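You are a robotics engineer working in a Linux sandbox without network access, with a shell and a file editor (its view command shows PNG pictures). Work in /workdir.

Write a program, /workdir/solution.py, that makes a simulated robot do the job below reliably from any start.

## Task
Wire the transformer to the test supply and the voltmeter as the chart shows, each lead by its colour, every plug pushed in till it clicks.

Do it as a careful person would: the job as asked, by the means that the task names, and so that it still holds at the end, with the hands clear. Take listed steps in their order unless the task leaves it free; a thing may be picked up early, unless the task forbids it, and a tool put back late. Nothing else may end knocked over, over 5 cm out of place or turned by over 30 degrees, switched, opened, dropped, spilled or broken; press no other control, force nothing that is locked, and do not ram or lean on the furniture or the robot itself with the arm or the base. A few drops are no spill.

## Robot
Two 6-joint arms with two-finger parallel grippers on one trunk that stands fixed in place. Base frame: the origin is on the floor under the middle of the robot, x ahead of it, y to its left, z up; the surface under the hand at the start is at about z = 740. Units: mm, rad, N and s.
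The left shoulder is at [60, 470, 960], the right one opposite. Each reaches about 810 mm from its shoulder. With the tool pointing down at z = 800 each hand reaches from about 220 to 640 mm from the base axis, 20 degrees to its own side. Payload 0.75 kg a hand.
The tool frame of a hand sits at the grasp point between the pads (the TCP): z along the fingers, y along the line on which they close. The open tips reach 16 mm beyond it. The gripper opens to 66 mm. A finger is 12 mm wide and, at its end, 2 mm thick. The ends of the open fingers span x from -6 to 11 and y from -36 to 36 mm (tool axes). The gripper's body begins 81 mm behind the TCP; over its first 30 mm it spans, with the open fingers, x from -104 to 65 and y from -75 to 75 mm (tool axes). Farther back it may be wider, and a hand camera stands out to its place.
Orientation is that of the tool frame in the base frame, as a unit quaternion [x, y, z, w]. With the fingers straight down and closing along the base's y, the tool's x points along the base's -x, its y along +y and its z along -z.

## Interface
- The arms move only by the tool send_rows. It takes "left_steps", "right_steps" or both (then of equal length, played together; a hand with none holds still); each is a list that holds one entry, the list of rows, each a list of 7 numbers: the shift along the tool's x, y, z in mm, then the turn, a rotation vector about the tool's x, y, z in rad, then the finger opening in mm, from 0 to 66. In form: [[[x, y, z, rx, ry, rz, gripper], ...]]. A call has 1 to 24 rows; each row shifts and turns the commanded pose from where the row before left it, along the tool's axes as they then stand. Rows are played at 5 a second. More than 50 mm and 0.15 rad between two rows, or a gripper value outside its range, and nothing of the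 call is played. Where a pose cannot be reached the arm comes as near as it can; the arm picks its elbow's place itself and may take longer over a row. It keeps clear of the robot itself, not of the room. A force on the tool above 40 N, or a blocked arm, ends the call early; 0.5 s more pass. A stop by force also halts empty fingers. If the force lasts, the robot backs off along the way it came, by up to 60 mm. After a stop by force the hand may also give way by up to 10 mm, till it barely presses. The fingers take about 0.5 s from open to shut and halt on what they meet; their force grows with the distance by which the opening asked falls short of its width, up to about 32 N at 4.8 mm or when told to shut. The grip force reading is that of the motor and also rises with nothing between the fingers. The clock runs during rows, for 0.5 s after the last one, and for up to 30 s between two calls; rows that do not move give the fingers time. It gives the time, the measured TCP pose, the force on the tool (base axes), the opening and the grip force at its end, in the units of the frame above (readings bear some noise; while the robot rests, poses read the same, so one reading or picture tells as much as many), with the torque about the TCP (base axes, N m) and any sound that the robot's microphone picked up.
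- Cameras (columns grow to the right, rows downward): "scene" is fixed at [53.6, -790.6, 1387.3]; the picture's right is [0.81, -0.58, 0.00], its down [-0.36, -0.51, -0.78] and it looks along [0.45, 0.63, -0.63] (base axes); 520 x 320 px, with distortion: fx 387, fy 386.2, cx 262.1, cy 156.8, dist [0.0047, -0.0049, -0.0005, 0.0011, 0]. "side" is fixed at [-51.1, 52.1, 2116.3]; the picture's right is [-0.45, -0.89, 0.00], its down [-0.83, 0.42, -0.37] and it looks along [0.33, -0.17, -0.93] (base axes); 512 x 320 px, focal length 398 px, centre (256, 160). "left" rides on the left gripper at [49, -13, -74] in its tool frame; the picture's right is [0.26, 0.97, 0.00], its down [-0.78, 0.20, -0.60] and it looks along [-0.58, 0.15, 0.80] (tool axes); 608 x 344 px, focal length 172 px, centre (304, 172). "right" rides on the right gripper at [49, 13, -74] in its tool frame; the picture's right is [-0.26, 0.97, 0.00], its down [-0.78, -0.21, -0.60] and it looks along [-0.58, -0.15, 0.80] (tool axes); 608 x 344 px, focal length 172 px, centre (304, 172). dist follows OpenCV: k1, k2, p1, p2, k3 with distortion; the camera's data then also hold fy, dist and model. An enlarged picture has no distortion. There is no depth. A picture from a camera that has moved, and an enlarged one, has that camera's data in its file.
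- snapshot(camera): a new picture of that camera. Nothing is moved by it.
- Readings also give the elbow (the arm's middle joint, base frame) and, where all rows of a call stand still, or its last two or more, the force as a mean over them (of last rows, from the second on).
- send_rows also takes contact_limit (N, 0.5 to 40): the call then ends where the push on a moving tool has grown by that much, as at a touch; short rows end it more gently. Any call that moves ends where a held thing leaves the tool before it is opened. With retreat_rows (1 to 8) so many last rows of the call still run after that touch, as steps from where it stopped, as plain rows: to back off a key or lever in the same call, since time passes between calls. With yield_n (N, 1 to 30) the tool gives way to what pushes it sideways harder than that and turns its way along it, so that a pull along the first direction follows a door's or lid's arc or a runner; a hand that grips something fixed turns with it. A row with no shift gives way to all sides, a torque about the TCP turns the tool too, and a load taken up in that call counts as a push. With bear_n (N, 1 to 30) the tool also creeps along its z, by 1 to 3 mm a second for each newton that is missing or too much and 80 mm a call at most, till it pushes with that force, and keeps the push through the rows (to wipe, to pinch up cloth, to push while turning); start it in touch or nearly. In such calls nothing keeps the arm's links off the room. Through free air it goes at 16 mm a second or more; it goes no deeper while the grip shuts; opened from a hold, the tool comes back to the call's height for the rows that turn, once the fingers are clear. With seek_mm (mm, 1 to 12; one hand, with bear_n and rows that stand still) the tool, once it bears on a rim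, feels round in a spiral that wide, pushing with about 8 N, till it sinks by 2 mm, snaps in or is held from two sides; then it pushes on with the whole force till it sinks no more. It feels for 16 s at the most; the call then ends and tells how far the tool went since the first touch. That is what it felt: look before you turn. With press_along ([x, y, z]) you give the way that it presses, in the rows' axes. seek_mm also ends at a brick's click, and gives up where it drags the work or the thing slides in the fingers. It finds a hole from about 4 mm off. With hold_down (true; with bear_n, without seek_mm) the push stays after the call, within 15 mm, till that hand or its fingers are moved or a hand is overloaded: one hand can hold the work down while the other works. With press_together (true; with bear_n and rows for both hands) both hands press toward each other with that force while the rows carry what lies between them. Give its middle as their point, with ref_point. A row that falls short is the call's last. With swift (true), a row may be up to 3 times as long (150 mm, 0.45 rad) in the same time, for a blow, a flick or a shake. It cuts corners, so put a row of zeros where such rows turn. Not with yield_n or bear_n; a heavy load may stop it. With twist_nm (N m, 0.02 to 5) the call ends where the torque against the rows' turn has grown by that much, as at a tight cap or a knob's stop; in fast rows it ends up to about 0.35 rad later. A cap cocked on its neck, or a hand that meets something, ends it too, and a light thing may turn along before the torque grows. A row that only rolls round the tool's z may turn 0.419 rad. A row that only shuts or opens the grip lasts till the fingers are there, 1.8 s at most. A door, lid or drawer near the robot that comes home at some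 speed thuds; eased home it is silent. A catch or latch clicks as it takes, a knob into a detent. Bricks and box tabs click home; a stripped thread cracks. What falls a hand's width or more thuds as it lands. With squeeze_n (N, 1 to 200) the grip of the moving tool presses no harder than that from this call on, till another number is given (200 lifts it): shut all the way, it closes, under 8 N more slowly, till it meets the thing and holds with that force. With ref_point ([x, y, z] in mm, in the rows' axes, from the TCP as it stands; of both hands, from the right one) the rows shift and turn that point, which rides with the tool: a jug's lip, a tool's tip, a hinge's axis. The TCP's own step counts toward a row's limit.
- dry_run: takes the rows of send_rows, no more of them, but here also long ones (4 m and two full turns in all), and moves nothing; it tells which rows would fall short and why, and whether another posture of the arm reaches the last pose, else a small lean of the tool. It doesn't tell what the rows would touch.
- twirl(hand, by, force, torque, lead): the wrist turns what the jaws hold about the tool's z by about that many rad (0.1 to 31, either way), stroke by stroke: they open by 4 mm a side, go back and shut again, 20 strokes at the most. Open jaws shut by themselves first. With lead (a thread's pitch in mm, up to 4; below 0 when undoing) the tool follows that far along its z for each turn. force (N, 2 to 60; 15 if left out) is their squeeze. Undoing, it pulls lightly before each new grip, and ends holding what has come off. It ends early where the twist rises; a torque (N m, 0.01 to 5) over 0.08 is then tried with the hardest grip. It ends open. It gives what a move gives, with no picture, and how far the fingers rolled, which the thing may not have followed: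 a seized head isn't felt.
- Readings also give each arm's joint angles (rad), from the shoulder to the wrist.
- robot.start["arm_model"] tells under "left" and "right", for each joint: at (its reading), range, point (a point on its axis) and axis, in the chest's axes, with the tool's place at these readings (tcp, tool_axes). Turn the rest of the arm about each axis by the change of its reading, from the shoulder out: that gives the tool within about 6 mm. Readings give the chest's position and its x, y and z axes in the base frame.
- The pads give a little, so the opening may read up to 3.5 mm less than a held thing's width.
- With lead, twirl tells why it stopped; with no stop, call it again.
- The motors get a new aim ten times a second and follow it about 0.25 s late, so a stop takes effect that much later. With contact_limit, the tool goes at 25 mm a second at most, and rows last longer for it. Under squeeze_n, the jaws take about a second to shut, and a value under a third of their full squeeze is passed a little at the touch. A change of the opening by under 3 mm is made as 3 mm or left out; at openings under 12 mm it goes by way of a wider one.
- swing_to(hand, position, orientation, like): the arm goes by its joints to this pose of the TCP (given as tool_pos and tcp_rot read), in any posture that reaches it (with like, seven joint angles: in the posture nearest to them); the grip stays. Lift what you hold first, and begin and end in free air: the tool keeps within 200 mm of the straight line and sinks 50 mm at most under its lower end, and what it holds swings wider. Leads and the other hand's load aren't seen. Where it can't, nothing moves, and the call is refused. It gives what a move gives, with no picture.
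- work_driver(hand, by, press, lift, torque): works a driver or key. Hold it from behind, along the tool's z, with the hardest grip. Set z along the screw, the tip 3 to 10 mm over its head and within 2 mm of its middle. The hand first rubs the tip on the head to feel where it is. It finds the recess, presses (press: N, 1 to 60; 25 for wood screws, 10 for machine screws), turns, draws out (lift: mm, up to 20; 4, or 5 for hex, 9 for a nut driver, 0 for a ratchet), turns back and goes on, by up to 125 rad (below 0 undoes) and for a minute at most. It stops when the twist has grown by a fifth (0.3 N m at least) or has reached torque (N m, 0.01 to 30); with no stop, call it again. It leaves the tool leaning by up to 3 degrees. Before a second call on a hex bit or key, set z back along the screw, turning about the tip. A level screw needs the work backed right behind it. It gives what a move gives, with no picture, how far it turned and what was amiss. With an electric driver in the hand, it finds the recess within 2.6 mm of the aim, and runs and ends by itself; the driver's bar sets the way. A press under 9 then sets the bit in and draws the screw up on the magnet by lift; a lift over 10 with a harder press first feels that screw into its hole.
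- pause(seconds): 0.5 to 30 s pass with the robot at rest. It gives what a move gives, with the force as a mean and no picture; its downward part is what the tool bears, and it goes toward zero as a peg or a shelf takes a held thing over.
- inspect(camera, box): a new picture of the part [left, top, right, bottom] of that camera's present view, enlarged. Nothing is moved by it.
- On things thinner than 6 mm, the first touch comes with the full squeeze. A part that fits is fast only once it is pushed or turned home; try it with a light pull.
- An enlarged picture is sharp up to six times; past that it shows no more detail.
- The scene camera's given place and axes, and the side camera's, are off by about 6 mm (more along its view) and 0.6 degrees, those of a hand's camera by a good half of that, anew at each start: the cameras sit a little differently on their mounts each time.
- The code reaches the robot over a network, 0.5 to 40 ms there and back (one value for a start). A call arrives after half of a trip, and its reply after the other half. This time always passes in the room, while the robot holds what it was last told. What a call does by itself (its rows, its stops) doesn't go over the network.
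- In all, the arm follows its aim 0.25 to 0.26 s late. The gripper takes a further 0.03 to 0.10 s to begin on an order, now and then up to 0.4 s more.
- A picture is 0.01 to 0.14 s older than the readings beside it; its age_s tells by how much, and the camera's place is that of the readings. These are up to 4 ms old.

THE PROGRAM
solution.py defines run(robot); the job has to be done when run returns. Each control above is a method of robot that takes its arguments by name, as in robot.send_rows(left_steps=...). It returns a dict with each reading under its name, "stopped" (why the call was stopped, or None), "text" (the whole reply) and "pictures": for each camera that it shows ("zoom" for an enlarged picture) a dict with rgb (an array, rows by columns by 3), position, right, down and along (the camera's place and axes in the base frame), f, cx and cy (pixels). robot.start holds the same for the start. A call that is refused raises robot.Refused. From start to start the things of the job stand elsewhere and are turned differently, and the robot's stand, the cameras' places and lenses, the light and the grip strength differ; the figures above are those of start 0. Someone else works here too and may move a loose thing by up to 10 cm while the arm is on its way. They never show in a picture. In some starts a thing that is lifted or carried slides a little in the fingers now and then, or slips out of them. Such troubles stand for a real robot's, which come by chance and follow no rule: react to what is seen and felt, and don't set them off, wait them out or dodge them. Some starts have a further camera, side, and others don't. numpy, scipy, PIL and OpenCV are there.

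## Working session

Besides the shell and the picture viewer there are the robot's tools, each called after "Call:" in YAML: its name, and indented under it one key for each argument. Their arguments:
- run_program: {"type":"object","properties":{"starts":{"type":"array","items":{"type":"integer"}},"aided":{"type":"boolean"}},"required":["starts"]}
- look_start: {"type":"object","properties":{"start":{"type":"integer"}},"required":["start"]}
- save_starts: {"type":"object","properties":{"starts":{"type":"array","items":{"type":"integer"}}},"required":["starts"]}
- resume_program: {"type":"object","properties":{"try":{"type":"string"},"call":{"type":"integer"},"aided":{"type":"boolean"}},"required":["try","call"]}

Start 0 reads:
time: 0.0
left_tool_pos: [353.2, 22.9, 990.1]
left_tcp_rot: [0.0, 1.0, 0.007, -0.004]
left_force: [0.4, -0.9, 1.0]
left_moment: [0.05, 0.02, 0.02]
left_finger_gap: 65.9
left_grasp_force: 0.1
left_joint angles: [0.99, 0.71, 0.0, 0.723, 0.0, 1.724, 0.988]
left_elbow: [192.1, 268.9, 1148.9]
right_tool_pos: [363.4, -307.8, 1092.8]
right_tcp_rot: [-0.002, 1.0, -0.002, -0.005]
right_force: [0.3, -0.2, 0.1]
right_moment: [0.01, -0.02, -0.02]
right_finger_gap: 65.9
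right_grasp_force: 0.1
right_joint angles: [0.49, -0.038, 0.0, 1.508, 0.002, 1.684, 0.487]
right_elbow: [102.0, -446.9, 1262.1]
chest position: [0.1, -0.0, 960.1]
chest axes: [[1.0, 0.0, 0.0], [0.0, 1.0, 0.0], [0.0, 0.0, 1.0]]
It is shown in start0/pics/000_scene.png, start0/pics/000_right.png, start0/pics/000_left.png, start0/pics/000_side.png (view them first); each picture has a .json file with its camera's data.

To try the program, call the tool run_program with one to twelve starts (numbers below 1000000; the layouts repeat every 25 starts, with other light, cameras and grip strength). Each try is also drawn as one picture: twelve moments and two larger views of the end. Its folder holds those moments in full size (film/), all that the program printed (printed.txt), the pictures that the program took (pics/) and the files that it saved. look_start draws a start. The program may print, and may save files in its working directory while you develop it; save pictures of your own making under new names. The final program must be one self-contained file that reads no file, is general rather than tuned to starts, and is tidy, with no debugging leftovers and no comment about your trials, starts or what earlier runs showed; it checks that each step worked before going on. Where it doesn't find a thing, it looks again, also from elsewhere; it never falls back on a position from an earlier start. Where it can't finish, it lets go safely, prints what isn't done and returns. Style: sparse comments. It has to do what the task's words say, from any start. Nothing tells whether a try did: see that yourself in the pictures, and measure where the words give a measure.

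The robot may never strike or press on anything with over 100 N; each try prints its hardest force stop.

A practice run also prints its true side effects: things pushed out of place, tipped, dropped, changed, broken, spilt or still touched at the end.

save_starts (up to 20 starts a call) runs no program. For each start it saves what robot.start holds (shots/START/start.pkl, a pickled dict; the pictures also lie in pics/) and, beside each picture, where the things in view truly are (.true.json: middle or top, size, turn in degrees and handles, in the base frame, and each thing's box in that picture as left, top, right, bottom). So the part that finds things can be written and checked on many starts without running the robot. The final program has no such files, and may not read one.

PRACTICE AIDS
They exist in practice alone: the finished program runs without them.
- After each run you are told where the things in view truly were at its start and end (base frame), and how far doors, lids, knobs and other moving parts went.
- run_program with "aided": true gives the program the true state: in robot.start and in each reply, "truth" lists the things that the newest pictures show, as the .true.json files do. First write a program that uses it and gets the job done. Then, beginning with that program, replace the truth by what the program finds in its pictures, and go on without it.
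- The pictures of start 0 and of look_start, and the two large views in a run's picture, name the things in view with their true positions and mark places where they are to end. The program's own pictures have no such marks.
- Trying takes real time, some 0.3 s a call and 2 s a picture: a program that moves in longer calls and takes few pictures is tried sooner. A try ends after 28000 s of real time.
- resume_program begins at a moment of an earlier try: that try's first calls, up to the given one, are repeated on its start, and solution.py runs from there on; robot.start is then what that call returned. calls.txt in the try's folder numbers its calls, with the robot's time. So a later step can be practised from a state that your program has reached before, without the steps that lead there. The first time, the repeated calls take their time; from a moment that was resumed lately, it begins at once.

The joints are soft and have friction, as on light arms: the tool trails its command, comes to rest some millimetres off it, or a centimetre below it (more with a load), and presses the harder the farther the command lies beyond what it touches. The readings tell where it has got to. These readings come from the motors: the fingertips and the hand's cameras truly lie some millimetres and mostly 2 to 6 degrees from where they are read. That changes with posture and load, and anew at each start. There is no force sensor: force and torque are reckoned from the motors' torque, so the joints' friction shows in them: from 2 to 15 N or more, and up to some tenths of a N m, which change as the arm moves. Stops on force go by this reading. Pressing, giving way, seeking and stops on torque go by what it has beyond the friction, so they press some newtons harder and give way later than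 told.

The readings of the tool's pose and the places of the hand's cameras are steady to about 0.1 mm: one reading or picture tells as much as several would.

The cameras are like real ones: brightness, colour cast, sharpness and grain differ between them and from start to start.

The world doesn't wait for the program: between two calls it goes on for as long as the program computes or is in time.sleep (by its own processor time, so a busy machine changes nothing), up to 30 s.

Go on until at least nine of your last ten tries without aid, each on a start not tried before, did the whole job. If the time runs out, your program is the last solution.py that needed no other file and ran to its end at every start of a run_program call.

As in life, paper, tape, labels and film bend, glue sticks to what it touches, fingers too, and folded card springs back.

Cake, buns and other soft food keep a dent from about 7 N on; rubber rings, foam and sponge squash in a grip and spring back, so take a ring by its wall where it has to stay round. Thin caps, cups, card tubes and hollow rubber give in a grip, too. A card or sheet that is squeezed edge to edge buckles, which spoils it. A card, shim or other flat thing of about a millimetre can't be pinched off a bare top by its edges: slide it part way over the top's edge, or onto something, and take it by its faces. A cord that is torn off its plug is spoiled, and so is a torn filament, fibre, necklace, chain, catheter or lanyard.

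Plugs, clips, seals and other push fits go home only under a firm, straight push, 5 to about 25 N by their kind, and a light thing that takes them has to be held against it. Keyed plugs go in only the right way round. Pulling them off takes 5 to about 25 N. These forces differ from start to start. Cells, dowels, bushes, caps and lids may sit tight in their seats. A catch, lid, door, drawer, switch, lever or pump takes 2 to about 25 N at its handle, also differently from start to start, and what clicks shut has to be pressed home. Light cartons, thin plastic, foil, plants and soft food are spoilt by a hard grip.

```bash
cd /workdir; ls -laR . | head -50; cat start0/pics/*.json; nproc; free -g; python3 -V
```

```text
.:
total 16
drwxr-xr-x  4 agent agent 4096 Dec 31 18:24 .
drwxr-xr-x 22 root  root  4096 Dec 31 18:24 ..
drwxr-xr-x  2 agent agent 4096 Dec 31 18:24 pics
drwxr-xr-x  3 agent agent 4096 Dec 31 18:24 start0

./pics:
total 8
drwxr-xr-x 2 agent agent 4096 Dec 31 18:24 .
drwxr-xr-x 4 agent agent 4096 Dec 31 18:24 ..

./start0:
total 12
drwxr-xr-x 3 agent agent 4096 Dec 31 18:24 .
drwxr-xr-x 4 agent agent 4096 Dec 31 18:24 ..
drwxr-xr-x 2 agent agent 4096 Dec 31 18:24 pics

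./start0/pics:
total 1152
drwxr-xr-x 2 agent agent   4096 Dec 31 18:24 .
drwxr-xr-x 3 agent agent   4096 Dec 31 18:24 ..
-rw-r--r-- 1 agent agent    194 Jan  1  1970 000_left.json
-rw-r--r-- 1 agent agent 274044 Jan  1  1970 000_left.png
-rw-r--r-- 1 agent agent    198 Jan  1  1970 000_right.json
-rw-r--r-- 1 agent agent 324542 Jan  1  1970 000_right.png
-rw-r--r-- 1 agent agent    273 Jan  1  1970 000_scene.json
-rw-r--r-- 1 agent agent 253360 Jan  1  1970 000_scene.png
-rw-r--r-- 1 agent agent    196 Jan  1  1970 000_side.json
-rw-r--r-- 1 agent agent 298305 Jan  1  1970 000_side.png
{"position": [304.8, 9.1, 1064.7], "right": [-0.2555, 0.9667, 0.0153], "down": [0.7805, 0.1969, 0.5933], "along": [0.5705, 0.1636, -0.8048], "f": 171.7, "cx": 304.0, "cy": 172.0, "age_s": 0.022}{"position": [315.4, -295.1, 1167.0], "right": [0.2529, 0.9675, -0.007], "down": [0.7829, -0.2003, 0.5891], "along": [0.5685, -0.1544, -0.8081], "f": 171.7, "cx": 304.0, "cy": 172.0, "age_s": 0.037}{"position": [53.6, -790.6, 1387.3], "right": [0.8139, -0.581, 0.0], "down": [-0.3638, -0.5097, -0.7797], "along": [0.453, 0.6346, -0.6262], "f": 387.0, "cx": 262.1, "cy": 156.8, "fy": 386.2, "dist": [0.0047, -0.0049, -0.0005, 0.0011, 0], "model": "radial", "age_s": 0.031}{"position": [-51.1, 52.1, 2116.3], "right": [-0.4546, -0.8907, 0.0], "down": [-0.8281, 0.4227, -0.3681], "along": [0.3279, -0.1674, -0.9298], "f": 398.0, "cx": 256.0, "cy": 160.0, "age_s": 0.033}2
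               total        used        free      shared  buff/cache   available
Mem:               3           0           3           0           0           3
Swap:              0           0           0
Python 3.13.15
```

View /workdir/start0/pics/000_scene.png

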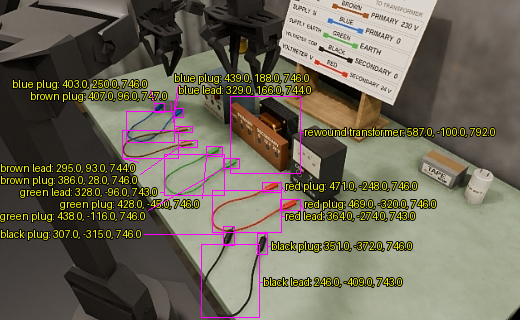

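View /workdir/start0/pics/000_right.png

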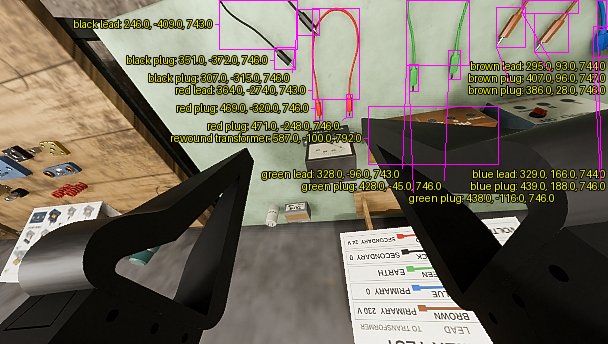

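View /workdir/start0/pics/000_left.png

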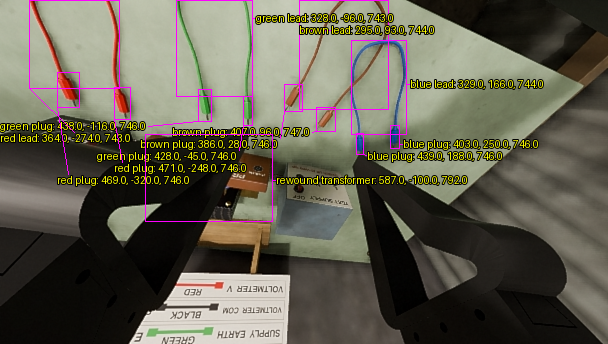

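View /workdir/start0/pics/000_side.png

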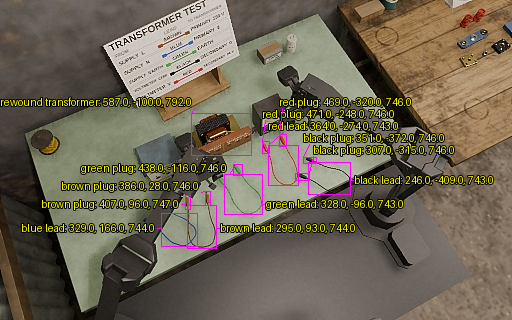

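Call:
save_starts:
  starts: [0,1,2,3,4,5,6,7,8,9,10,11,12,13,14,15,16,17,18,19]

```text
shots/0: start.pkl, pics/000_scene.true.json, pics/000_right.true.json, pics/000_left.true.json, pics/000_side.true.json
shots/1: start.pkl, pics/000_scene.true.json, pics/000_right.true.json, pics/000_left.true.json, pics/000_side.true.json
shots/2: start.pkl, pics/000_scene.true.json, pics/000_right.true.json, pics/000_left.true.json, pics/000_side.true.json
shots/3: start.pkl, pics/000_scene.true.json, pics/000_right.true.json, pics/000_left.true.json, pics/000_side.true.json
shots/4: start.pkl, pics/000_scene.true.json, pics/000_right.true.json, pics/000_left.true.json, pics/000_side.true.json
shots/5: start.pkl, pics/000_scene.true.json, pics/000_right.true.json, pics/000_left.true.json, pics/000_side.true.json
shots/6: start.pkl, pics/000_scene.true.json, pics/000_right.true.json, pics/000_left.true.json, pics/000_side.true.json
shots/7: start.pkl, pics/000_scene.true.json, pics/000_right.true.json, pics/000_left.true.json, pics/000_side.true.json
shots/8: start.pkl, pics/000_scene.true.json, pics/000_right.true.json, pics/000_left.true.json, pics/000_side.true.json
shots/9: start.pkl, pics/000_scene.true.json, pics/000_right.true.json, pics/000_left.true.json, pics/000_side.true.json
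shots/10: start.pkl, pics/000_scene.true.json, pics/000_right.true.json, pics/000_left.true.json, pics/000_side.true.json
shots/11: start.pkl, pics/000_scene.true.json, pics/000_right.true.json, pics/000_left.true.json, pics/000_side.true.json
shots/12: start.pkl, pics/000_scene.true.json, pics/000_right.true.json, pics/000_left.true.json, pics/000_side.true.json
shots/13: start.pkl, pics/000_scene.true.json, pics/000_right.true.json, pics/000_left.true.json, pics/000_side.true.json
shots/14: start.pkl, pics/000_scene.true.json, pics/000_right.true.json, pics/000_left.true.json, pics/000_side.true.json
shots/15: start.pkl, pics/000_scene.true.json, pics/000_right.true.json, pics/000_left.true.json, pics/000_side.true.json
shots/16: start.pkl, pics/000_scene.true.json, pics/000_right.true.json, pics/000_left.true.json, pics/000_side.true.json
shots/17: start.pkl, pics/000_scene.true.json, pics/000_right.true.json, pics/000_left.true.json, pics/000_side.true.json
shots/18: start.pkl, pics/000_scene.true.json, pics/000_right.true.json, pics/000_left.true.json, pics/000_side.true.json
shots/19: start.pkl, pics/000_scene.true.json, pics/000_right.true.json, pics/000_left.true.json, pics/000_side.true.json
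```

```bash
cd /workdir; ls -R shots | head -40; pip list 2>/dev/null
```

```text
shots:
0
1
10
11
12
13
14
15
16
17
18
19
2
3
4
5
6
7
8
9

shots/0:
pics
start.pkl

shots/0/pics:
000_left.json
000_left.png
000_left.true.json
000_right.json
000_right.png
000_right.true.json
000_scene.json
000_scene.png
000_scene.true.json
000_side.json
000_side.png
000_side.true.json
```

```bash
cd /workdir; cat shots/0/pics/000_scene.true.json; echo; python3 -c "
import pickle
d=pickle.load(open('shots/0/start.pkl','rb'))
for k,v in d.items():
    if k=='pictures':
        for c,p in v.items():
            print(c,{a:(b if a!='rgb' else b.shape) for a,b in p.items()})
    else: print(k,repr(v))
import cv2,scipy,numpy,PIL
print(cv2.__version__,scipy.__version__,numpy.__version__,PIL.__version__)
"; python3 -c "help('modules')" 2>/dev/null | tail -90; which gcc g++ cc; ls /usr/share/fonts -R | head
```

```text
{"time_s": 0.0, "things": [{"name": "brown lead", "centre": [295.0, 93.0, 744.0], "corners": [[255.0, 137.0, 742.0], [236.0, 74.0, 742.0], [362.0, 35.0, 746.0], [384.0, 103.0, 748.0]], "top_z": 748.0, "box": [122, 130, 178, 158]}, {"name": "brown plug", "centre": [407.0, 96.0, 747.0], "size": [13.0, 13.0, 53.0], "yaw": -107.0, "tilt": 88, "foot_top_z": [740.0, 754.0], "box": [174, 126, 192, 132]}, {"name": "brown plug", "centre": [386.0, 28.0, 746.0], "size": [13.0, 13.0, 53.0], "yaw": -107.0, "tilt": 90, "foot_top_z": [740.0, 753.0], "box": [178, 140, 197, 147]}, {"name": "blue lead", "centre": [329.0, 166.0, 744.0], "corners": [[382.0, 238.0, 746.0], [267.0, 163.0, 746.0], [293.0, 113.0, 744.0], [417.0, 176.0, 746.0]], "top_z": 746.0, "box": [126, 111, 174, 142]}, {"name": "blue plug", "centre": [403.0, 250.0, 746.0], "size": [13.0, 13.0, 53.0], "yaw": -60.0, "tilt": 90, "foot_top_z":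 [740.0, 753.0], "box": [154, 103, 164, 112]}, {"name": "blue plug", "centre": [439.0, 188.0, 746.0], "size": [13.0, 13.0, 53.0], "yaw": -61.0, "tilt": 90, "foot_top_z": [740.0, 753.0], "box": [174, 108, 183, 117]}, {"name": "green lead", "centre": [328.0, -96.0, 743.0], "corners": [[404.0, -48.0, 746.0], [273.0, -73.0, 742.0], [278.0, -135.0, 742.0], [414.0, -119.0, 746.0]], "top_z": 746.0, "box": [164, 154, 224, 195]}, {"name": "green plug", "centre": [428.0, -45.0, 746.0], "size": [13.0, 13.0, 53.0], "yaw": -82.0, "tilt": 90, "foot_top_z": [740.0, 753.0], "box": [206, 146, 222, 156]}, {"name": "green plug", "centre": [438.0, -116.0, 746.0], "size": [13.0, 13.0, 53.0], "yaw": -82.0, "tilt": 90, "foot_top_z": [740.0, 753.0], "box": [223, 158, 239, 168]}, {"name": "black lead", "centre": [246.0, -409.0, 743.0], "corners": [[288.0, -330.0, 746.0], [186.0, -417.0, 741.0], [223.0, -469.0, 742.0], [332.0, -387.0, 746.0]], "top_z": 746.0, "box": [201, 244, 259, 317]}, {"name": "black plug", "centre": [307.0, -315.0, 746.0], "size": [13.0, 13.0, 53.0], "yaw": -52.0, "tilt": 90, "foot_top_z": [740.0, 753.0], "box": [223, 226, 234, 245]}, {"name": "black plug", "centre": [351.0, -372.0, 746.0], "size": [13.0, 13.0, 53.0], "yaw": -52.0, "tilt": 90, "foot_top_z": [740.0, 753.0], "box": [257, 233, 267, 254]}, {"name": "red lead", "centre": [364.0, -274.0, 743.0], "corners": [[314.0, -238.0, 742.0], [308.0, -295.0, 742.0], [444.0, -319.0, 746.0], [447.0, -247.0, 746.0]], "top_z": 746.0, "box": [212, 190, 281, 232]}, {"name": "red plug", "centre": [471.0, -248.0, 746.0], "size": [13.0, 13.0, 53.0], "yaw": -92.0, "tilt": 90, "foot_top_z": [740.0, 753.0], "box": [262, 182, 281, 192]}, {"name": "red plug", "centre": [469.0, -320.0, 746.0], "size": [13.0, 13.0, 53.0], "yaw": -92.0, "tilt":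 90, "foot_top_z": [740.0, 753.0], "box": [280, 199, 300, 210]}, {"name": "rewound transformer", "centre": [587.0, -100.0, 792.0], "size": [232.0, 134.0, 104.0], "yaw": -90.0, "tilt": 0, "foot_top_z": [740.0, 844.0], "box": [230, 96, 300, 173]}]}
stopped None
text 'time: 0.0\nleft_tool_pos: [353.2, 22.9, 990.1]\nleft_tcp_rot: [0.0, 1.0, 0.007, -0.004]\nleft_force: [0.4, -0.9, 1.0]\nleft_moment: [0.05, 0.02, 0.02]\nleft_finger_gap: 65.9\nleft_grasp_force: 0.1\nleft_joint angles: [0.99, 0.71, 0.0, 0.723, 0.0, 1.724, 0.988]\nleft_elbow: [192.1, 268.9, 1148.9]\nright_tool_pos: [363.4, -307.8, 1092.8]\nright_tcp_rot: [-0.002, 1.0, -0.002, -0.005]\nright_force: [0.3, -0.2, 0.1]\nright_moment: [0.01, -0.02, -0.02]\nright_finger_gap: 65.9\nright_grasp_force: 0.1\nright_joint angles: [0.49, -0.038, 0.0, 1.508, 0.002, 1.684, 0.487]\nright_elbow: [102.0, -446.9, 1262.1]\nchest position: [0.1, -0.0, 960.1]\nchest axes: [[1.0, 0.0, 0.0], [0.0, 1.0, 0.0], [0.0, 0.0, 1.0]]'
time 0.0
left_tool_pos [353.2, 22.9, 990.1]
left_tcp_rot [0.0, 1.0, 0.007, -0.004]
left_force [0.4, -0.9, 1.0]
left_moment [0.05, 0.02, 0.02]
left_finger_gap 65.9
left_grasp_force 0.1
left_joint angles [0.99, 0.71, 0.0, 0.723, 0.0, 1.724, 0.988]
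left_elbow [192.1, 268.9, 1148.9]
right_tool_pos [363.4, -307.8, 1092.8]
right_tcp_rot [-0.002, 1.0, -0.002, -0.005]
right_force [0.3, -0.2, 0.1]
right_moment [0.01, -0.02, -0.02]
right_finger_gap 65.9
right_grasp_force 0.1
right_joint angles [0.49, -0.038, 0.0, 1.508, 0.002, 1.684, 0.487]
right_elbow [102.0, -446.9, 1262.1]
chest position [0.1, -0.0, 960.1]
chest axes [[1.0, 0.0, 0.0], [0.0, 1.0, 0.0], [0.0, 0.0, 1.0]]
scene {'position': array([  53.6, -790.6, 1387.3]), 'right': array([ 0.8139, -0.581 ,  0.    ]), 'down': array([-0.3638, -0.5097, -0.7797]), 'along': array([ 0.453 ,  0.6346, -0.6262]), 'f': 387.0, 'cx': 262.1, 'cy': 156.8, 'fy': 386.2, 'dist': array([ 0.0047, -0.0049, -0.0005,  0.0011,  0.    ]), 'model': 'radial', 'age_s': 0.031, 'rgb': (320, 520, 3)}
right {'position': array([ 315.4, -295.1, 1167. ]), 'right': array([ 0.2529,  0.9675, -0.007 ]), 'down': array([ 0.7829, -0.2003,  0.5891]), 'along': array([ 0.5685, -0.1544, -0.8081]), 'f': 171.7, 'cx': 304.0, 'cy': 172.0, 'age_s': 0.037, 'rgb': (344, 608, 3)}
left {'position': array([ 304.8,    9.1, 1064.7]), 'right': array([-0.2555,  0.9667,  0.0153]), 'down': array([0.7805, 0.1969, 0.5933]), 'along': array([ 0.5705,  0.1636, -0.8048]), 'f': 171.7, 'cx': 304.0, 'cy': 172.0, 'age_s': 0.022, 'rgb': (344, 608, 3)}
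side {'position': array([ -51.1,   52.1, 2116.3]), 'right': array([-0.4546, -0.8907,  0.    ]), 'down': array([-0.8281,  0.4227, -0.3681]), 'along': array([ 0.3279, -0.1674, -0.9298]), 'f': 398.0, 'cx': 256.0, 'cy': 160.0, 'age_s': 0.033, 'rgb': (320, 512, 3)}
arm_model {'left': {'at': [0.9903, 0.7107, 0.0, 0.72222, -0.00017, 1.72508, 0.98873], 'range': [[-3.05433, 3.05433], [-1.81514, 1.22173], [0.0, 0.0], [0.03491, 3.10669], [-3.05433, 3.05433], [-1.8326, 2.19911], [-3.05433, 3.05433]], 'point': [[60.0, 470.0, -48.1], [60.0, 470.0, 0.0], [60.0, 470.0, 0.0], [192.1, 268.6, 188.5], [300.8, 103.0, 216.0], [355.1, 20.1, 229.7], [354.2, 21.6, 125.0]], 'axis': [[0.0, 0.0, -1.0], [0.8362, 0.5485, 0.0], [0.0, 0.0, 0.0], [0.8362, 0.5485, 0.0], [-0.5433, 0.8282, -0.1374], [0.8362, 0.5485, 0.0002], [0.0089, -0.0139, 0.9999]], 'slides': [False, False, False, False, False, False, False], 'tcp': [353.4, 22.9, 30.0], 'tool_axes': [[-1.0, 0.0007, 0.0081], [0.0008, 0.9999, 0.0139], [-0.0081, 0.0139, -0.9999]]}, 'right': {'at': [0.49026, -0.0384, 0.0, 1.50814, 0.00192, 1.68424, 0.48677], 'range': [[-3.05433, 3.05433], [-1.81514, 1.22173], [0.0, 0.0], [0.03491, 3.10669], [-3.05433, 3.05433], [-1.8326, 2.19911], [-3.05433, 3.05433]], 'point': [[60.0, -470.0, -48.0], [60.0, -470.0, 0.0], [60.0, -470.0, 0.0], [102.4, -447.4, 302.1], [277.9, -353.7, 322.2], [365.7, -306.9, 332.3], [364.4, -307.3, 227.5]], 'axis': [[0.0, 0.0, 1.0], [-0.4708, 0.8822, 0.0], [0.0, 0.0, 0.0], [-0.4708, 0.8822, 0.0], [0.8778, 0.4684, 0.1007], [-0.471, 0.8822, 0.002], [-0.012, -0.0042, -0.9999]], 'slides': [False, False, False, False, False, False, False], 'tcp': [363.4, -307.7, 132.6], 'tool_axes': [[-0.9999, -0.0028, 0.0112], [-0.0028, 1.0, -0.0042], [-0.0112, -0.0042, -0.9999]]}}
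4.12.0 1.16.1 2.3.5 12.3.0

Please wait a moment while I gather a list of all available modules...

OpenGL              _stat               fcntl               readline
PIL                 _statistics         filecmp             reprlib
__future__          _string             fileinput           resource
__hello__           _strptime           fnmatch             rlcompleter
__phello__          _struct             fractions           robot_link
_abc                _suggestions        fsspec              runpy
_aix_support        _symtable           ftplib              sched
_android_support    _sysconfig          functools           scipy
_apple_support      _sysconfigdata__linux_x86_64-linux-gnu gc                  secrets
_ast                _testbuffer         genericpath         select
_asyncio            _testcapi           getopt              selectors
_bisect             _testclinic         getpass             shelve
_blake2             _testclinic_limited gettext             shlex
_bz2                _testexternalinspection glfw                shutil
_codecs             _testimportmultiple glob                signal
_codecs_cn          _testinternalcapi   graphlib            site
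_codecs_hk          _testlimitedcapi    grp                 smtplib
_codecs_iso2022     _testmultiphase     gzip                socket
_codecs_jp          _testsinglephase    hashlib             socketserver
_codecs_kr          _thread             heapq               sqlite3
_codecs_tw          _threading_local    hmac                sre_compile
_collections        _tokenize           html                sre_constants
_collections_abc    _tracemalloc        http                sre_parse
_colorize           _typing             idlelib             ssl
_compat_pickle      _uuid               imaplib             stat
_compression        _warnings           importlib           statistics
_contextvars        _weakref            importlib_resources string
_csv                _weakrefset         inspect             stringprep
_ctypes             _xxtestfuzz         io                  struct
_ctypes_test        _zoneinfo           ipaddress           subprocess
_curses             abc                 itertools           symtable
_curses_panel       absl                json                sys
_datetime           antigravity         keyword             sysconfig
_dbm                argparse            linecache           syslog
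_decimal            array               locale              tabnanny
_elementtree        ast                 logging             tarfile
_functools          asyncio             lzma                tempfile
_gdbm               atexit              mailbox             termios
_hashlib            base64              marshal             test
_heapq              bdb                 math                textwrap
_imp                binascii            mimetypes           this
_interpchannels     bisect              mmap                threading
_interpqueues       builtins            modulefinder        time
_interpreters       bz2                 mujoco              timeit
_io                 cProfile            multiprocessing     tkinter
_ios_support        calendar            netrc               token
_json               cmath               ntpath              tokenize
_locale             cmd                 nturl2path          tomllib
_lsprof             code                numbers             trace
_lzma               codecs              numpy               traceback
_markupbase         codeop              opcode              tracemalloc
_md5                collections         operator            tty
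_multibytecodec     colorsys            optparse            turtle
_multiprocessing    compileall          os                  turtledemo
_opcode             concurrent          pathlib             types
_opcode_metadata    configparser        pdb                 typing
_operator           contextlib          pickle              typing_extensions
_osx_support        contextvars         pickletools         unicodedata
_pickle             copy                pkgutil             unittest
_posixshmem         copyreg             platform            urllib
_posixsubprocess    csv                 plistlib            uuid
_py_abc             ctypes              poplib              venv
_pydatetime         curses              posix               warnings
_pydecimal          cv2                 posixpath           wave
_pyio               dataclasses         pprint              weakref
_pylong             datetime            profile             webbrowser
_pyrepl             dbm                 pstats              wsgiref
_queue              decimal             pty                 xml
_random             difflib             pwd                 xmlrpc
_sha1               dis                 py_compile          xxlimited
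_sha2               doctest             pyclbr              xxlimited_35
_sha3               email               pydoc               xxsubtype
_signal             encodings           pydoc_data          zipapp
_sitebuiltins       ensurepip           pyexpat             zipfile
_socket             enum                queue               zipimport
_sqlite3            errno               quopri              zipp
_sre                etils               random              zlib
_ssl                faulthandler        re                  zoneinfo

Enter any module name to get more help.  Or, type "modules spam" to search
for modules whose name or summary contain the string "spam".
which: no gcc in (/usr/local/sbin:/usr/local/bin:/usr/sbin:/usr/bin:/sbin:/bin)
which: no g++ in (/usr/local/sbin:/usr/local/bin:/usr/sbin:/usr/bin:/sbin:/bin)
which: no cc in (/usr/local/sbin:/usr/local/bin:/usr/sbin:/usr/bin:/sbin:/bin)
ls: cannot access '/usr/share/fonts': No such file or directory
```

Call:
save_starts:
  starts: [20,21,22,23,24]

```text
shots/20: start.pkl, pics/000_scene.true.json, pics/000_right.true.json, pics/000_left.true.json, pics/000_side.true.json
shots/21: start.pkl, pics/000_scene.true.json, pics/000_right.true.json, pics/000_left.true.json, pics/000_side.true.json
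shots/22: start.pkl, pics/000_scene.true.json, pics/000_right.true.json, pics/000_left.true.json, pics/000_side.true.json
shots/23: start.pkl, pics/000_scene.true.json, pics/000_right.true.json, pics/000_left.true.json, pics/000_side.true.json
shots/24: start.pkl, pics/000_scene.true.json, pics/000_right.true.json, pics/000_left.true.json, pics/000_side.true.json
```

```bash
cd /workdir; mkdir -p dev v; cat > dev/mont.py <<'E'
import pickle,cv2,numpy as np,sys
def load(s): return pickle.load(open(f'/workdir/shots/{s}/start.pkl','rb'))
def grid(ims,cols):
    h=max(i.shape[0] for i in ims);w=max(i.shape[1] for i in ims)
    rows=(len(ims)+cols-1)//cols
    o=np.zeros((rows*h,cols*w,3),np.uint8)
    for k,i in enumerate(ims):
        o[k//cols*h:k//cols*h+i.shape[0],k%cols*w:k%cols*w+i.shape[1]]=i
    return o
if __name__=='__main__':
    cam=sys.argv[1]; ims=[]
    for s in range(int(sys.argv[2]),int(sys.argv[3])):
        d=load(s)
        if cam not in d['pictures']: continue
        im=d['pictures'][cam]['rgb'][:,:,::-1].copy()
        cv2.putText(im,str(s),(5,20),0,0.7,(0,255,255),2)
        ims.append(im)
    cv2.imwrite('/workdir/v/m.png',grid(ims,3))
E
python3 dev/mont.py scene 0 12; cp v/m.png v/m1.png; python3 dev/mont.py scene 12 25; cp v/m.png v/m2.png
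python3 - <<'E'
import pickle,json,glob
import numpy as np
for s in range(25):
    d=pickle.load(open(f'/workdir/shots/{s}/start.pkl','rb'))
    th={}
    for f in glob.glob(f'/workdir/shots/{s}/pics/*.true.json'):
        for t in json.load(open(f))['things']:
            th[(t['name'],tuple(t['centre']))]=t
    print(s,list(d['pictures']),d['left_tool_pos'],d['right_tool_pos'],d['chest position'],np.round(d['pictures']['scene']['position']), d['arm_model']['left']['point'][1])
    print('    ',[(k[0],k[1],t.get('yaw'),t.get('size')) for k,t in th.items() if 'plug' not in k[0] and 'lead' not in k[0]])
E
```

```text
0 ['scene', 'right', 'left', 'side'] [353.2, 22.9, 990.1] [363.4, -307.8, 1092.8] [0.1, -0.0, 960.1] [  54. -791. 1387.] [60.0, 470.0, 0.0]
     [('rewound transformer', (587.0, -100.0, 792.0), -90.0, [232.0, 134.0, 104.0])]
1 ['scene', 'right', 'left', 'side'] [336.8, 109.7, 991.7] [303.4, -182.8, 1072.0] [-0.1, 0.1, 960.0] [ 186. -882. 1104.] [60.0, 470.0, 0.0]
     [('rewound transformer', (587.0, -50.0, 792.0), -90.0, [232.0, 134.0, 104.0])]
2 ['scene', 'right', 'left', 'side'] [283.1, 64.1, 1072.0] [314.2, -163.9, 1090.0] [-0.1, -0.1, 960.0] [ 146. -870. 1111.] [60.0, 470.0, 0.0]
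     [('rewound transformer', (587.0, -50.0, 792.0), -90.0, [232.0, 134.0, 104.0])]
3 ['scene', 'right', 'left', 'side'] [358.9, 216.1, 1065.4] [337.5, -106.3, 1027.8] [0.1, -0.1, 960.0] [  -8.  820. 1179.] [60.0, 470.0, 0.0]
     [('rewound transformer', (587.0, 50.0, 792.0), -90.0, [232.0, 134.0, 104.0])]
4 ['scene', 'right', 'left', 'side'] [284.0, 59.9, 1050.9] [320.0, -151.7, 1067.2] [-0.2, -0.1, 960.0] [ 281. -953. 1079.] [60.0, 470.0, 0.0]
     [('rewound transformer', (587.0, -50.0, 792.0), -90.0, [232.0, 134.0, 104.0])]
5 ['scene', 'right', 'left', 'side'] [283.5, 64.2, 1067.7] [353.9, -223.6, 1081.0] [0.2, 0.0, 960.0] [ 231. -828. 1286.] [60.0, 470.0, 0.0]
     [('rewound transformer', (587.0, -50.0, 792.0), -90.0, [232.0, 134.0, 104.0])]
6 ['scene', 'right', 'left', 'side'] [310.4, 171.3, 1085.3] [340.1, -97.6, 1041.8] [0.0, 0.1, 960.0] [ 509.  665. 1598.] [60.0, 470.0, 0.0]
     [('rewound transformer', (587.0, 50.0, 792.0), -90.0, [232.0, 134.0, 104.0])]
7 ['scene', 'right', 'left', 'side'] [338.7, 104.0, 1014.3] [308.6, -173.2, 1058.4] [-0.1, 0.0, 960.0] [  71.  746. 1118.] [60.0, 470.0, 0.0]
     [('rewound transformer', (587.0, -50.0, 792.0), -90.0, [232.0, 134.0, 104.0])]
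8 ['scene', 'right', 'left', 'side'] [326.9, 136.6, 1023.6] [336.8, -109.5, 1034.8] [-0.1, -0.2, 960.1] [  87. -749. 1201.] [60.0, 470.0, 0.0]
     [('rewound transformer', (587.0, 0.0, 792.0), -90.0, [232.0, 134.0, 104.0])]
9 ['scene', 'right', 'left', 'side'] [329.6, 128.3, 991.7] [260.6, -127.8, 1079.5] [-0.1, -0.1, 960.1] [ 230. -899. 1198.] [60.0, 470.0, 0.0]
     [('rewound transformer', (587.0, -50.0, 792.0), -90.0, [232.0, 134.0, 104.0])]
10 ['scene', 'right', 'left', 'side'] [331.9, 123.5, 992.2] [296.1, -195.2, 1122.6] [0.1, -0.0, 959.9] [ 263. -619. 1632.] [60.0, 470.0, 0.0]
     [('rewound transformer', (587.0, -50.0, 792.0), -90.0, [232.0, 134.0, 104.0])]
11 ['scene', 'right', 'left', 'side'] [349.8, 53.2, 991.3] [333.7, -252.1, 1095.4] [-0.1, -0.0, 960.0] [ 124. -829. 1438.] [60.0, 470.0, 0.0]
     [('rewound transformer', (587.0, -100.0, 792.0), -90.0, [232.0, 134.0, 104.0])]
12 ['scene', 'right', 'left', 'side'] [384.1, 263.5, 1056.6] [347.2, -68.2, 990.9] [0.1, -0.2, 959.9] [  42.  833. 1146.] [60.0, 470.0, 0.0]
     [('rewound transformer', (587.0, 50.0, 792.0), -90.0, [232.0, 134.0, 104.0])]
13 ['scene', 'right', 'left', 'side'] [352.0, 36.8, 990.6] [457.1, -346.8, 1014.0] [-0.0, -0.1, 960.1] [  63.  684. 1181.] [60.0, 470.0, 0.0]
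     [('rewound transformer', (587.0, -100.0, 792.0), -90.0, [232.0, 134.0, 104.0])]
14 ['scene', 'right', 'left', 'side'] [346.7, 71.2, 991.9] [413.7, -222.9, 992.5] [-0.2, -0.2, 959.9] [ 238.  690. 1445.] [60.0, 470.0, 0.0]
     [('rewound transformer', (587.0, -50.0, 792.0), -90.0, [232.0, 134.0, 104.0])]
15 ['scene', 'right', 'left', 'side'] [293.3, 199.7, 1120.6] [331.6, -125.6, 992.7] [-0.0, 0.0, 960.1] [  85.  850. 1251.] [60.0, 470.0, 0.0]
     [('rewound transformer', (587.0, 50.0, 792.0), -90.0, [232.0, 134.0, 104.0])]
16 ['scene', 'right', 'left', 'side'] [347.9, 67.3, 1040.2] [423.6, -394.7, 1045.4] [0.2, -0.1, 959.9] [ 191. -872. 1387.] [60.0, 470.0, 0.0]
     [('rewound transformer', (587.0, -100.0, 792.0), -90.0, [232.0, 134.0, 104.0])]
17 ['scene', 'right', 'left', 'side'] [373.8, 186.8, 1016.7] [338.2, -105.1, 992.4] [0.2, 0.1, 960.0] [ 255.  860. 1176.] [60.0, 470.0, 0.0]
     [('rewound transformer', (587.0, 50.0, 792.0), -90.0, [232.0, 134.0, 104.0])]
18 ['scene', 'right', 'left', 'side'] [279.3, 80.3, 1070.9] [378.0, -260.3, 1050.5] [-0.0, 0.0, 960.0] [  62. -860. 1105.] [60.0, 470.0, 0.0]
     [('rewound transformer', (587.0, -50.0, 792.0), -90.0, [232.0, 134.0, 104.0])]
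19 ['scene', 'right', 'left', 'side'] [281.7, 71.5, 1073.9] [368.5, -245.3, 1063.1] [-0.1, 0.0, 960.0] [ 160. -908. 1171.] [60.0, 470.0, 0.0]
     [('rewound transformer', (587.0, -50.0, 792.0), -90.0, [232.0, 134.0, 104.0])]
20 ['scene', 'right', 'left', 'side'] [284.2, 58.5, 1042.3] [443.5, -377.2, 1040.1] [0.0, -0.1, 959.8] [ 148.  709. 1161.] [60.0, 470.0, 0.0]
     [('rewound transformer', (587.0, -100.0, 792.0), -90.0, [232.0, 134.0, 104.0])]
21 ['scene', 'right', 'left', 'side'] [344.2, 82.2, 991.8] [319.5, -152.1, 1056.4] [0.0, 0.0, 960.1] [ 119.  758. 1139.] [60.0, 470.0, 0.0]
     [('rewound transformer', (587.0, -50.0, 792.0), -90.0, [232.0, 134.0, 104.0])]
22 ['scene', 'right', 'left', 'side'] [371.8, 191.9, 993.0] [334.3, -116.1, 1050.9] [-0.1, -0.3, 960.1] [ 120. -765. 1209.] [60.0, 470.0, 0.0]
     [('rewound transformer', (537.0, 50.0, 792.0), -90.0, [232.0, 134.0, 104.0])]
23 ['scene', 'right', 'left', 'side'] [337.9, 105.4, 991.5] [346.5, -235.0, 1079.2] [0.0, 0.1, 960.1] [ 246.  685. 1374.] [60.0, 470.0, 0.0]
     [('rewound transformer', (587.0, -50.0, 792.0), -90.0, [232.0, 134.0, 104.0])]
24 ['scene', 'right', 'left', 'side'] [335.6, 112.3, 1024.1] [302.9, -183.3, 1072.4] [-0.0, 0.0, 960.1] [ 210. -871. 1116.] [60.0, 470.0, 0.0]
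     [('rewound transformer', (587.0, -50.0, 792.0), -90.0, [232.0, 134.0, 104.0])]
```

View /workdir/v/m1.png

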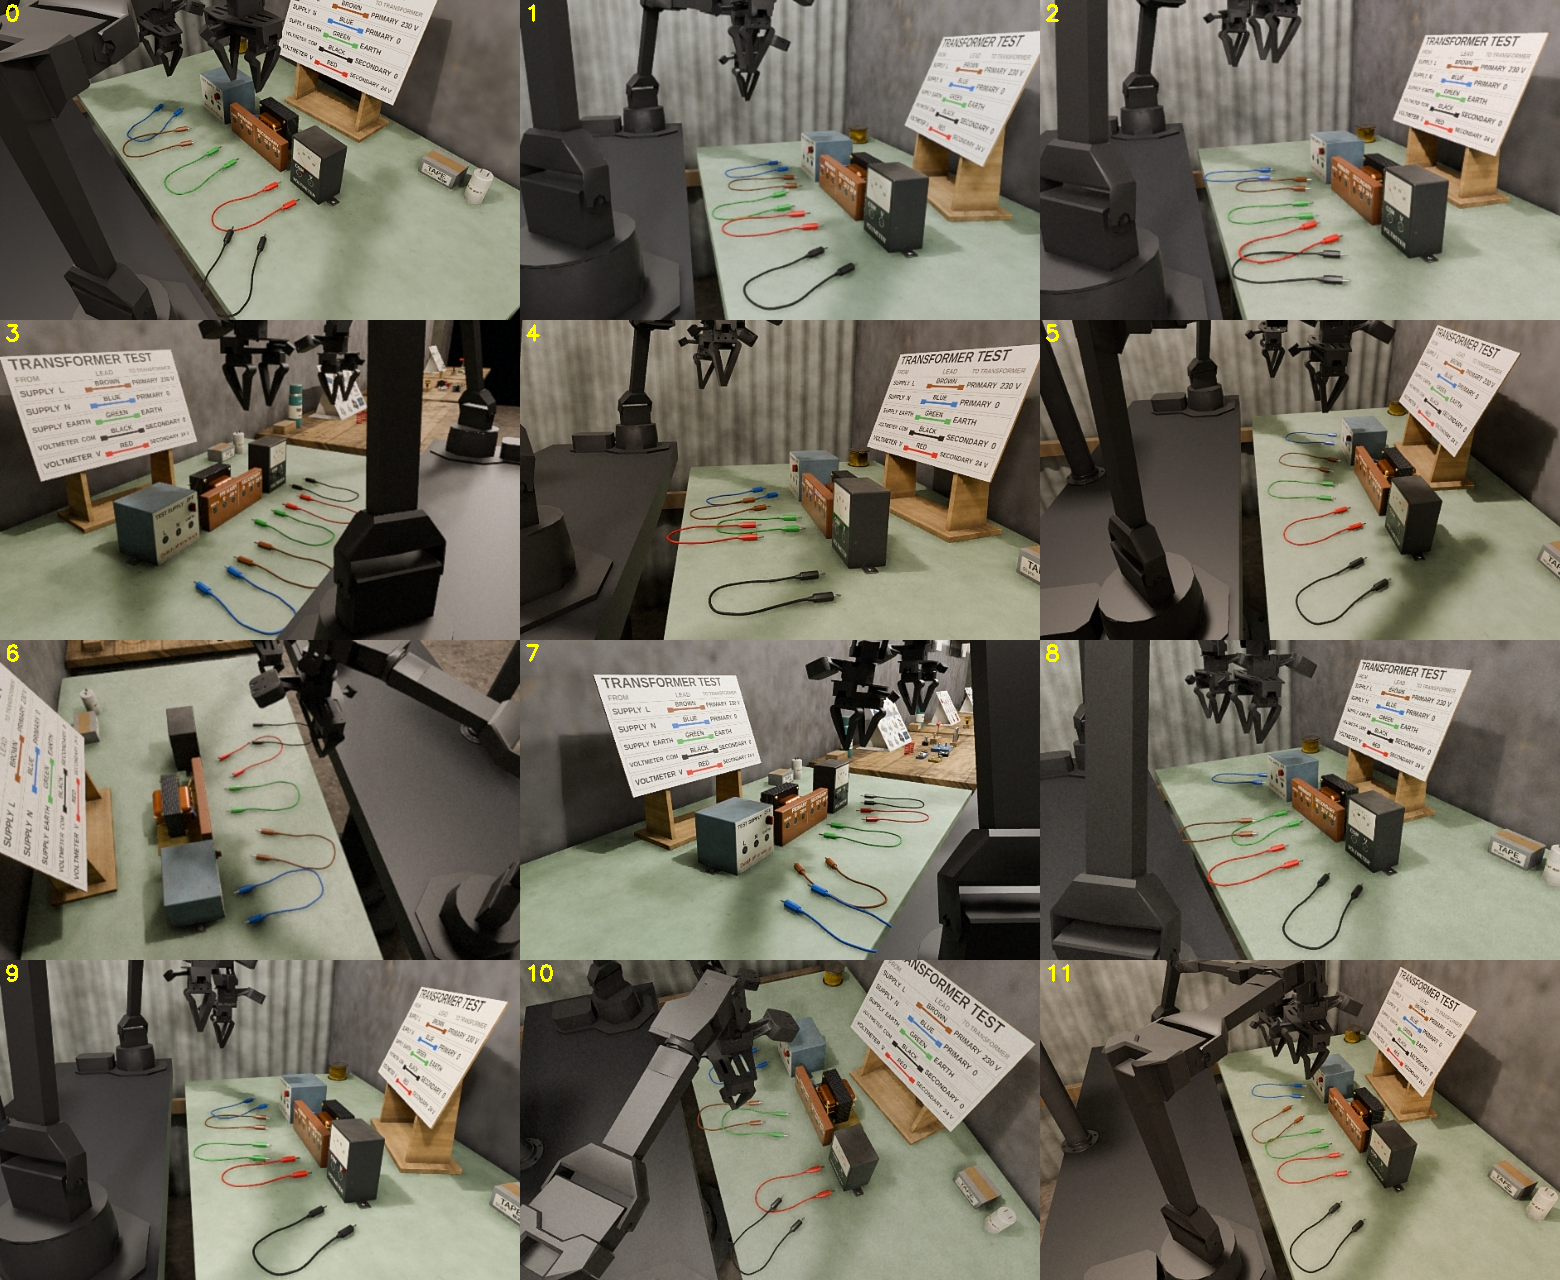

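View /workdir/v/m2.png

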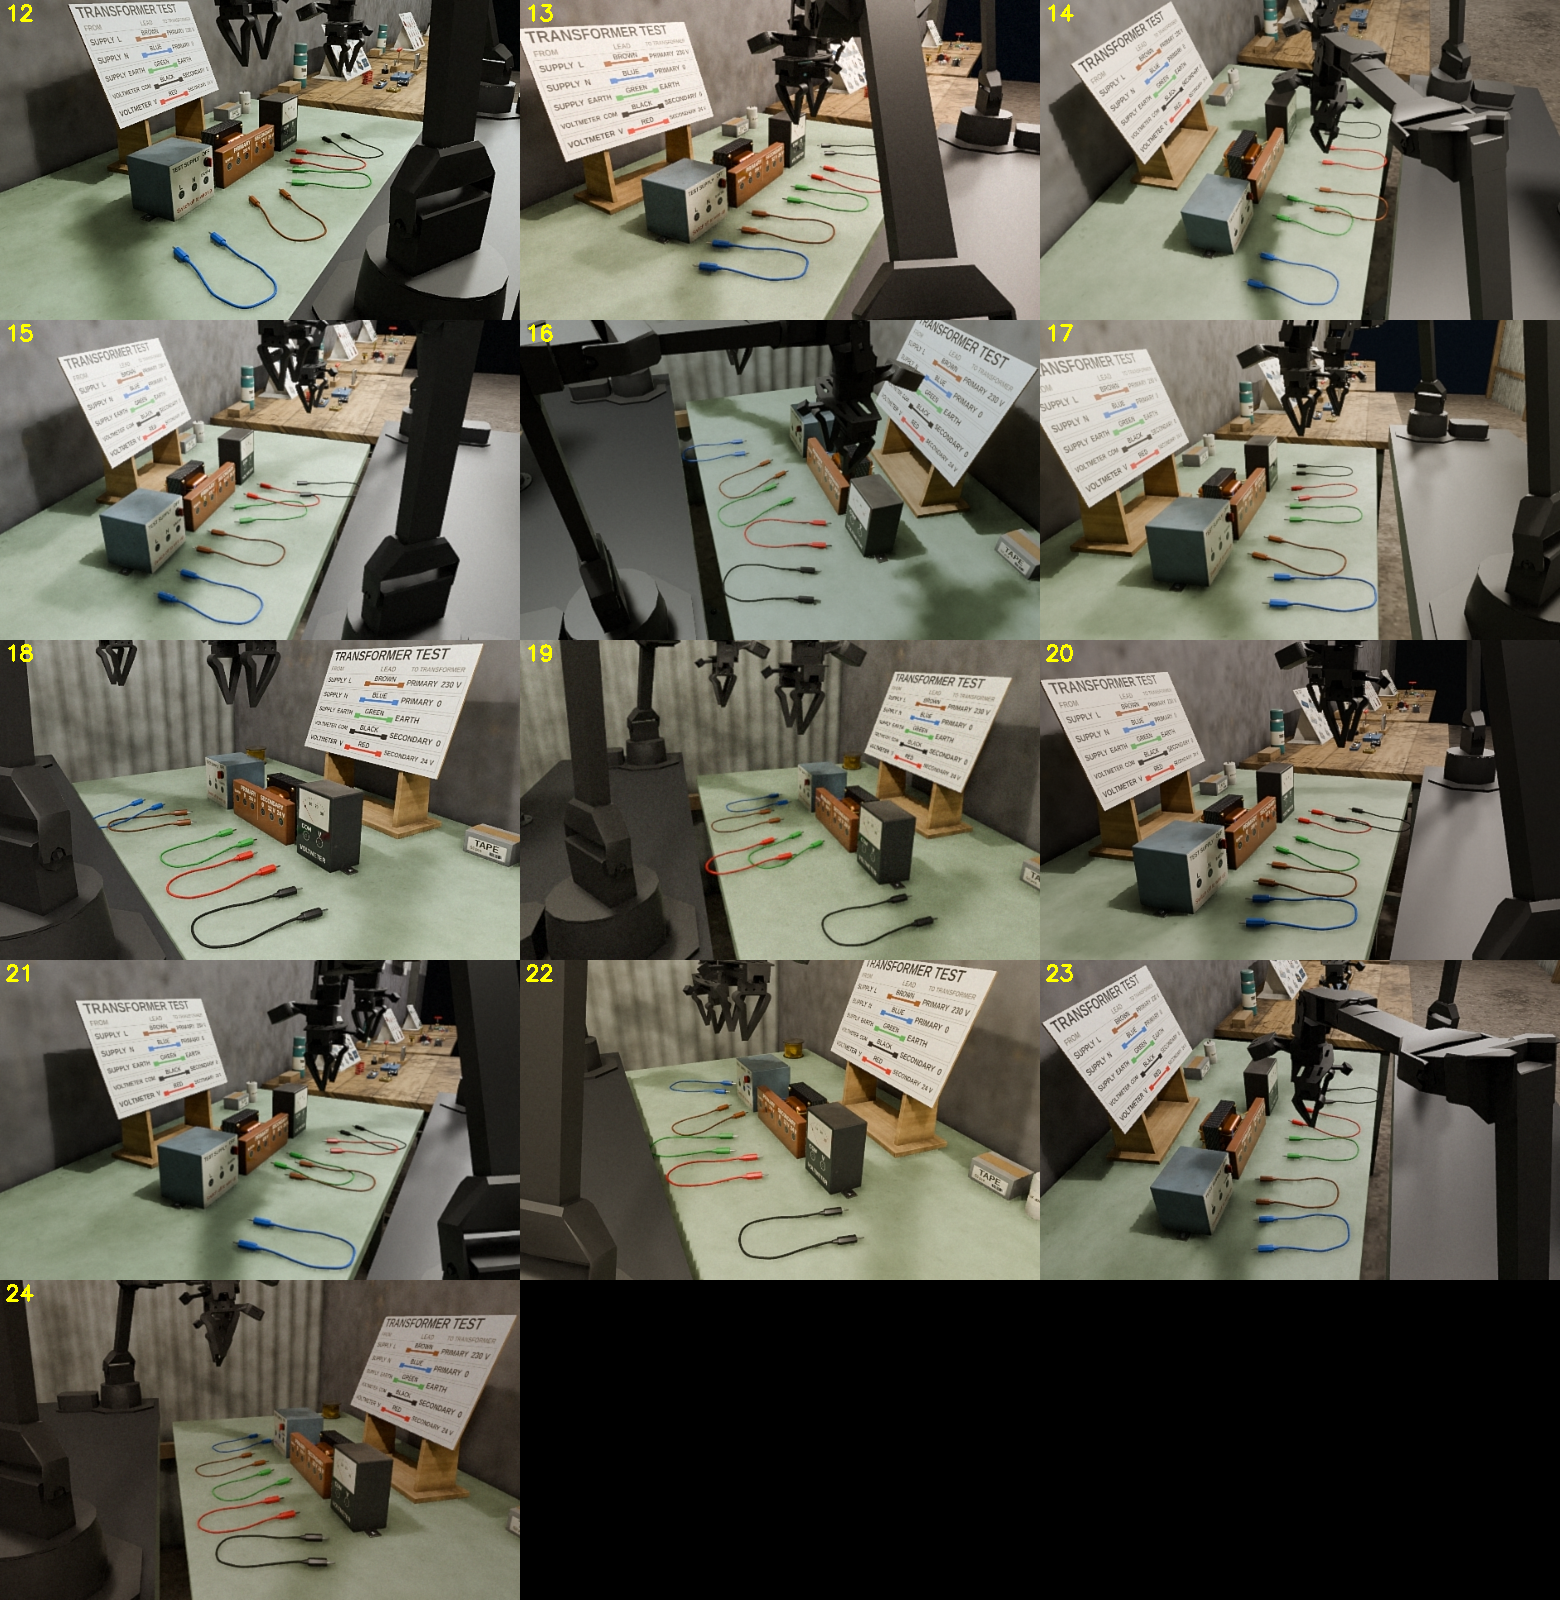

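```bash
cd /workdir; cat > solution.py <<'E'
import numpy as np, pickle, cv2
from scipy.spatial.transform import Rotation as Ro

def tool_R(tilt, yaw=0.0):
    t=np.radians(tilt)
    R=np.array([[-np.cos(t),0,np.sin(t)],[0,1,0],[-np.sin(t),0,-np.cos(t)]])
    return Ro.from_euler('z',yaw,degrees=True).as_matrix()@R

def run(robot):
    st=robot.start
    print(st.get('truth'))
    cmd={h:(np.array(st[h+'_tool_pos']),Ro.from_quat(st[h+'_tcp_rot']).as_matrix()) for h in('left','right')}
    log=[]
    def go(h,p,R,g=66,**kw):
        p0,R0=cmd[h]; p=np.array(p,float)
        rv=Ro.from_matrix(R0.T@R).as_rotvec()
        n=int(max(1,np.ceil(np.linalg.norm(p-p0)/30),np.ceil(np.linalg.norm(rv)/0.12)))
        rows=[];Rc=R0
        for i in range(n):
            rows.append([*(Rc.T@(p-p0)/n),*(rv/n),g]); Rc=Rc@Ro.from_rotvec(rv/n).as_matrix()
        r=robot.send_rows(**{h+'_steps':[[list(map(float,x)) for x in rows]]},**kw)
        cmd[h]=(p,R)
        print(h,'to',p,'err',np.array(r[h+'_tool_pos'])-p,np.degrees(Ro.from_matrix(Ro.from_quat(r[h+'_tcp_rot']).as_matrix()@R.T).as_rotvec()).round(2),r[h+'_force'],r['time'],r['stopped'],list(r.get('pictures',{})))
        log.append(r)
        return r
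    def zoom(c,box):
        r=robot.inspect(camera=c,box=box); log.append(r)
        z=r['pictures']['zoom']; print(c,box,z['rgb'].shape,{k:v for k,v in z.items() if k!='rgb'}, r.get('time'))
        return r
    r=go('left',[400,100,900],tool_R(30)); print(r['text']); print(r.keys())
    go('left',[400,100,900],tool_R(30))
    go('left',[400,100,900],tool_R(30))
    go('left',[430,100,850],tool_R(30))
    r=robot.snapshot(camera='left'); print(r['text']); log.append(r)
    r=zoom('left',[0,0,608,344]); print(r['text'])
    zoom('left',[204,100,404,250])
    go('left',[450,100,790],tool_R(30))
    log.append(robot.snapshot(camera='left'))
    zoom('left',[204,100,404,250])
    zoom('scene',[130,30,280,150])
    go('left',[430,-70,800],tool_R(30))
    log.append(robot.snapshot(camera='left'))
    zoom('left',[154,70,454,270])
    zoom('scene',[130,50,330,200])
    go('left',[350,200,950],tool_R(30))
    go('right',[430,-280,900],tool_R(30))
    go('right',[450,-280,800],tool_R(30))
    log.append(robot.snapshot(camera='right'))
    zoom('right',[204,100,404,250])
    zoom('scene',[150,80,370,240])
    zoom('side',[180,80,380,240])
    pickle.dump(log,open('log.pkl','wb'))
E
```

```text
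(no output)
```

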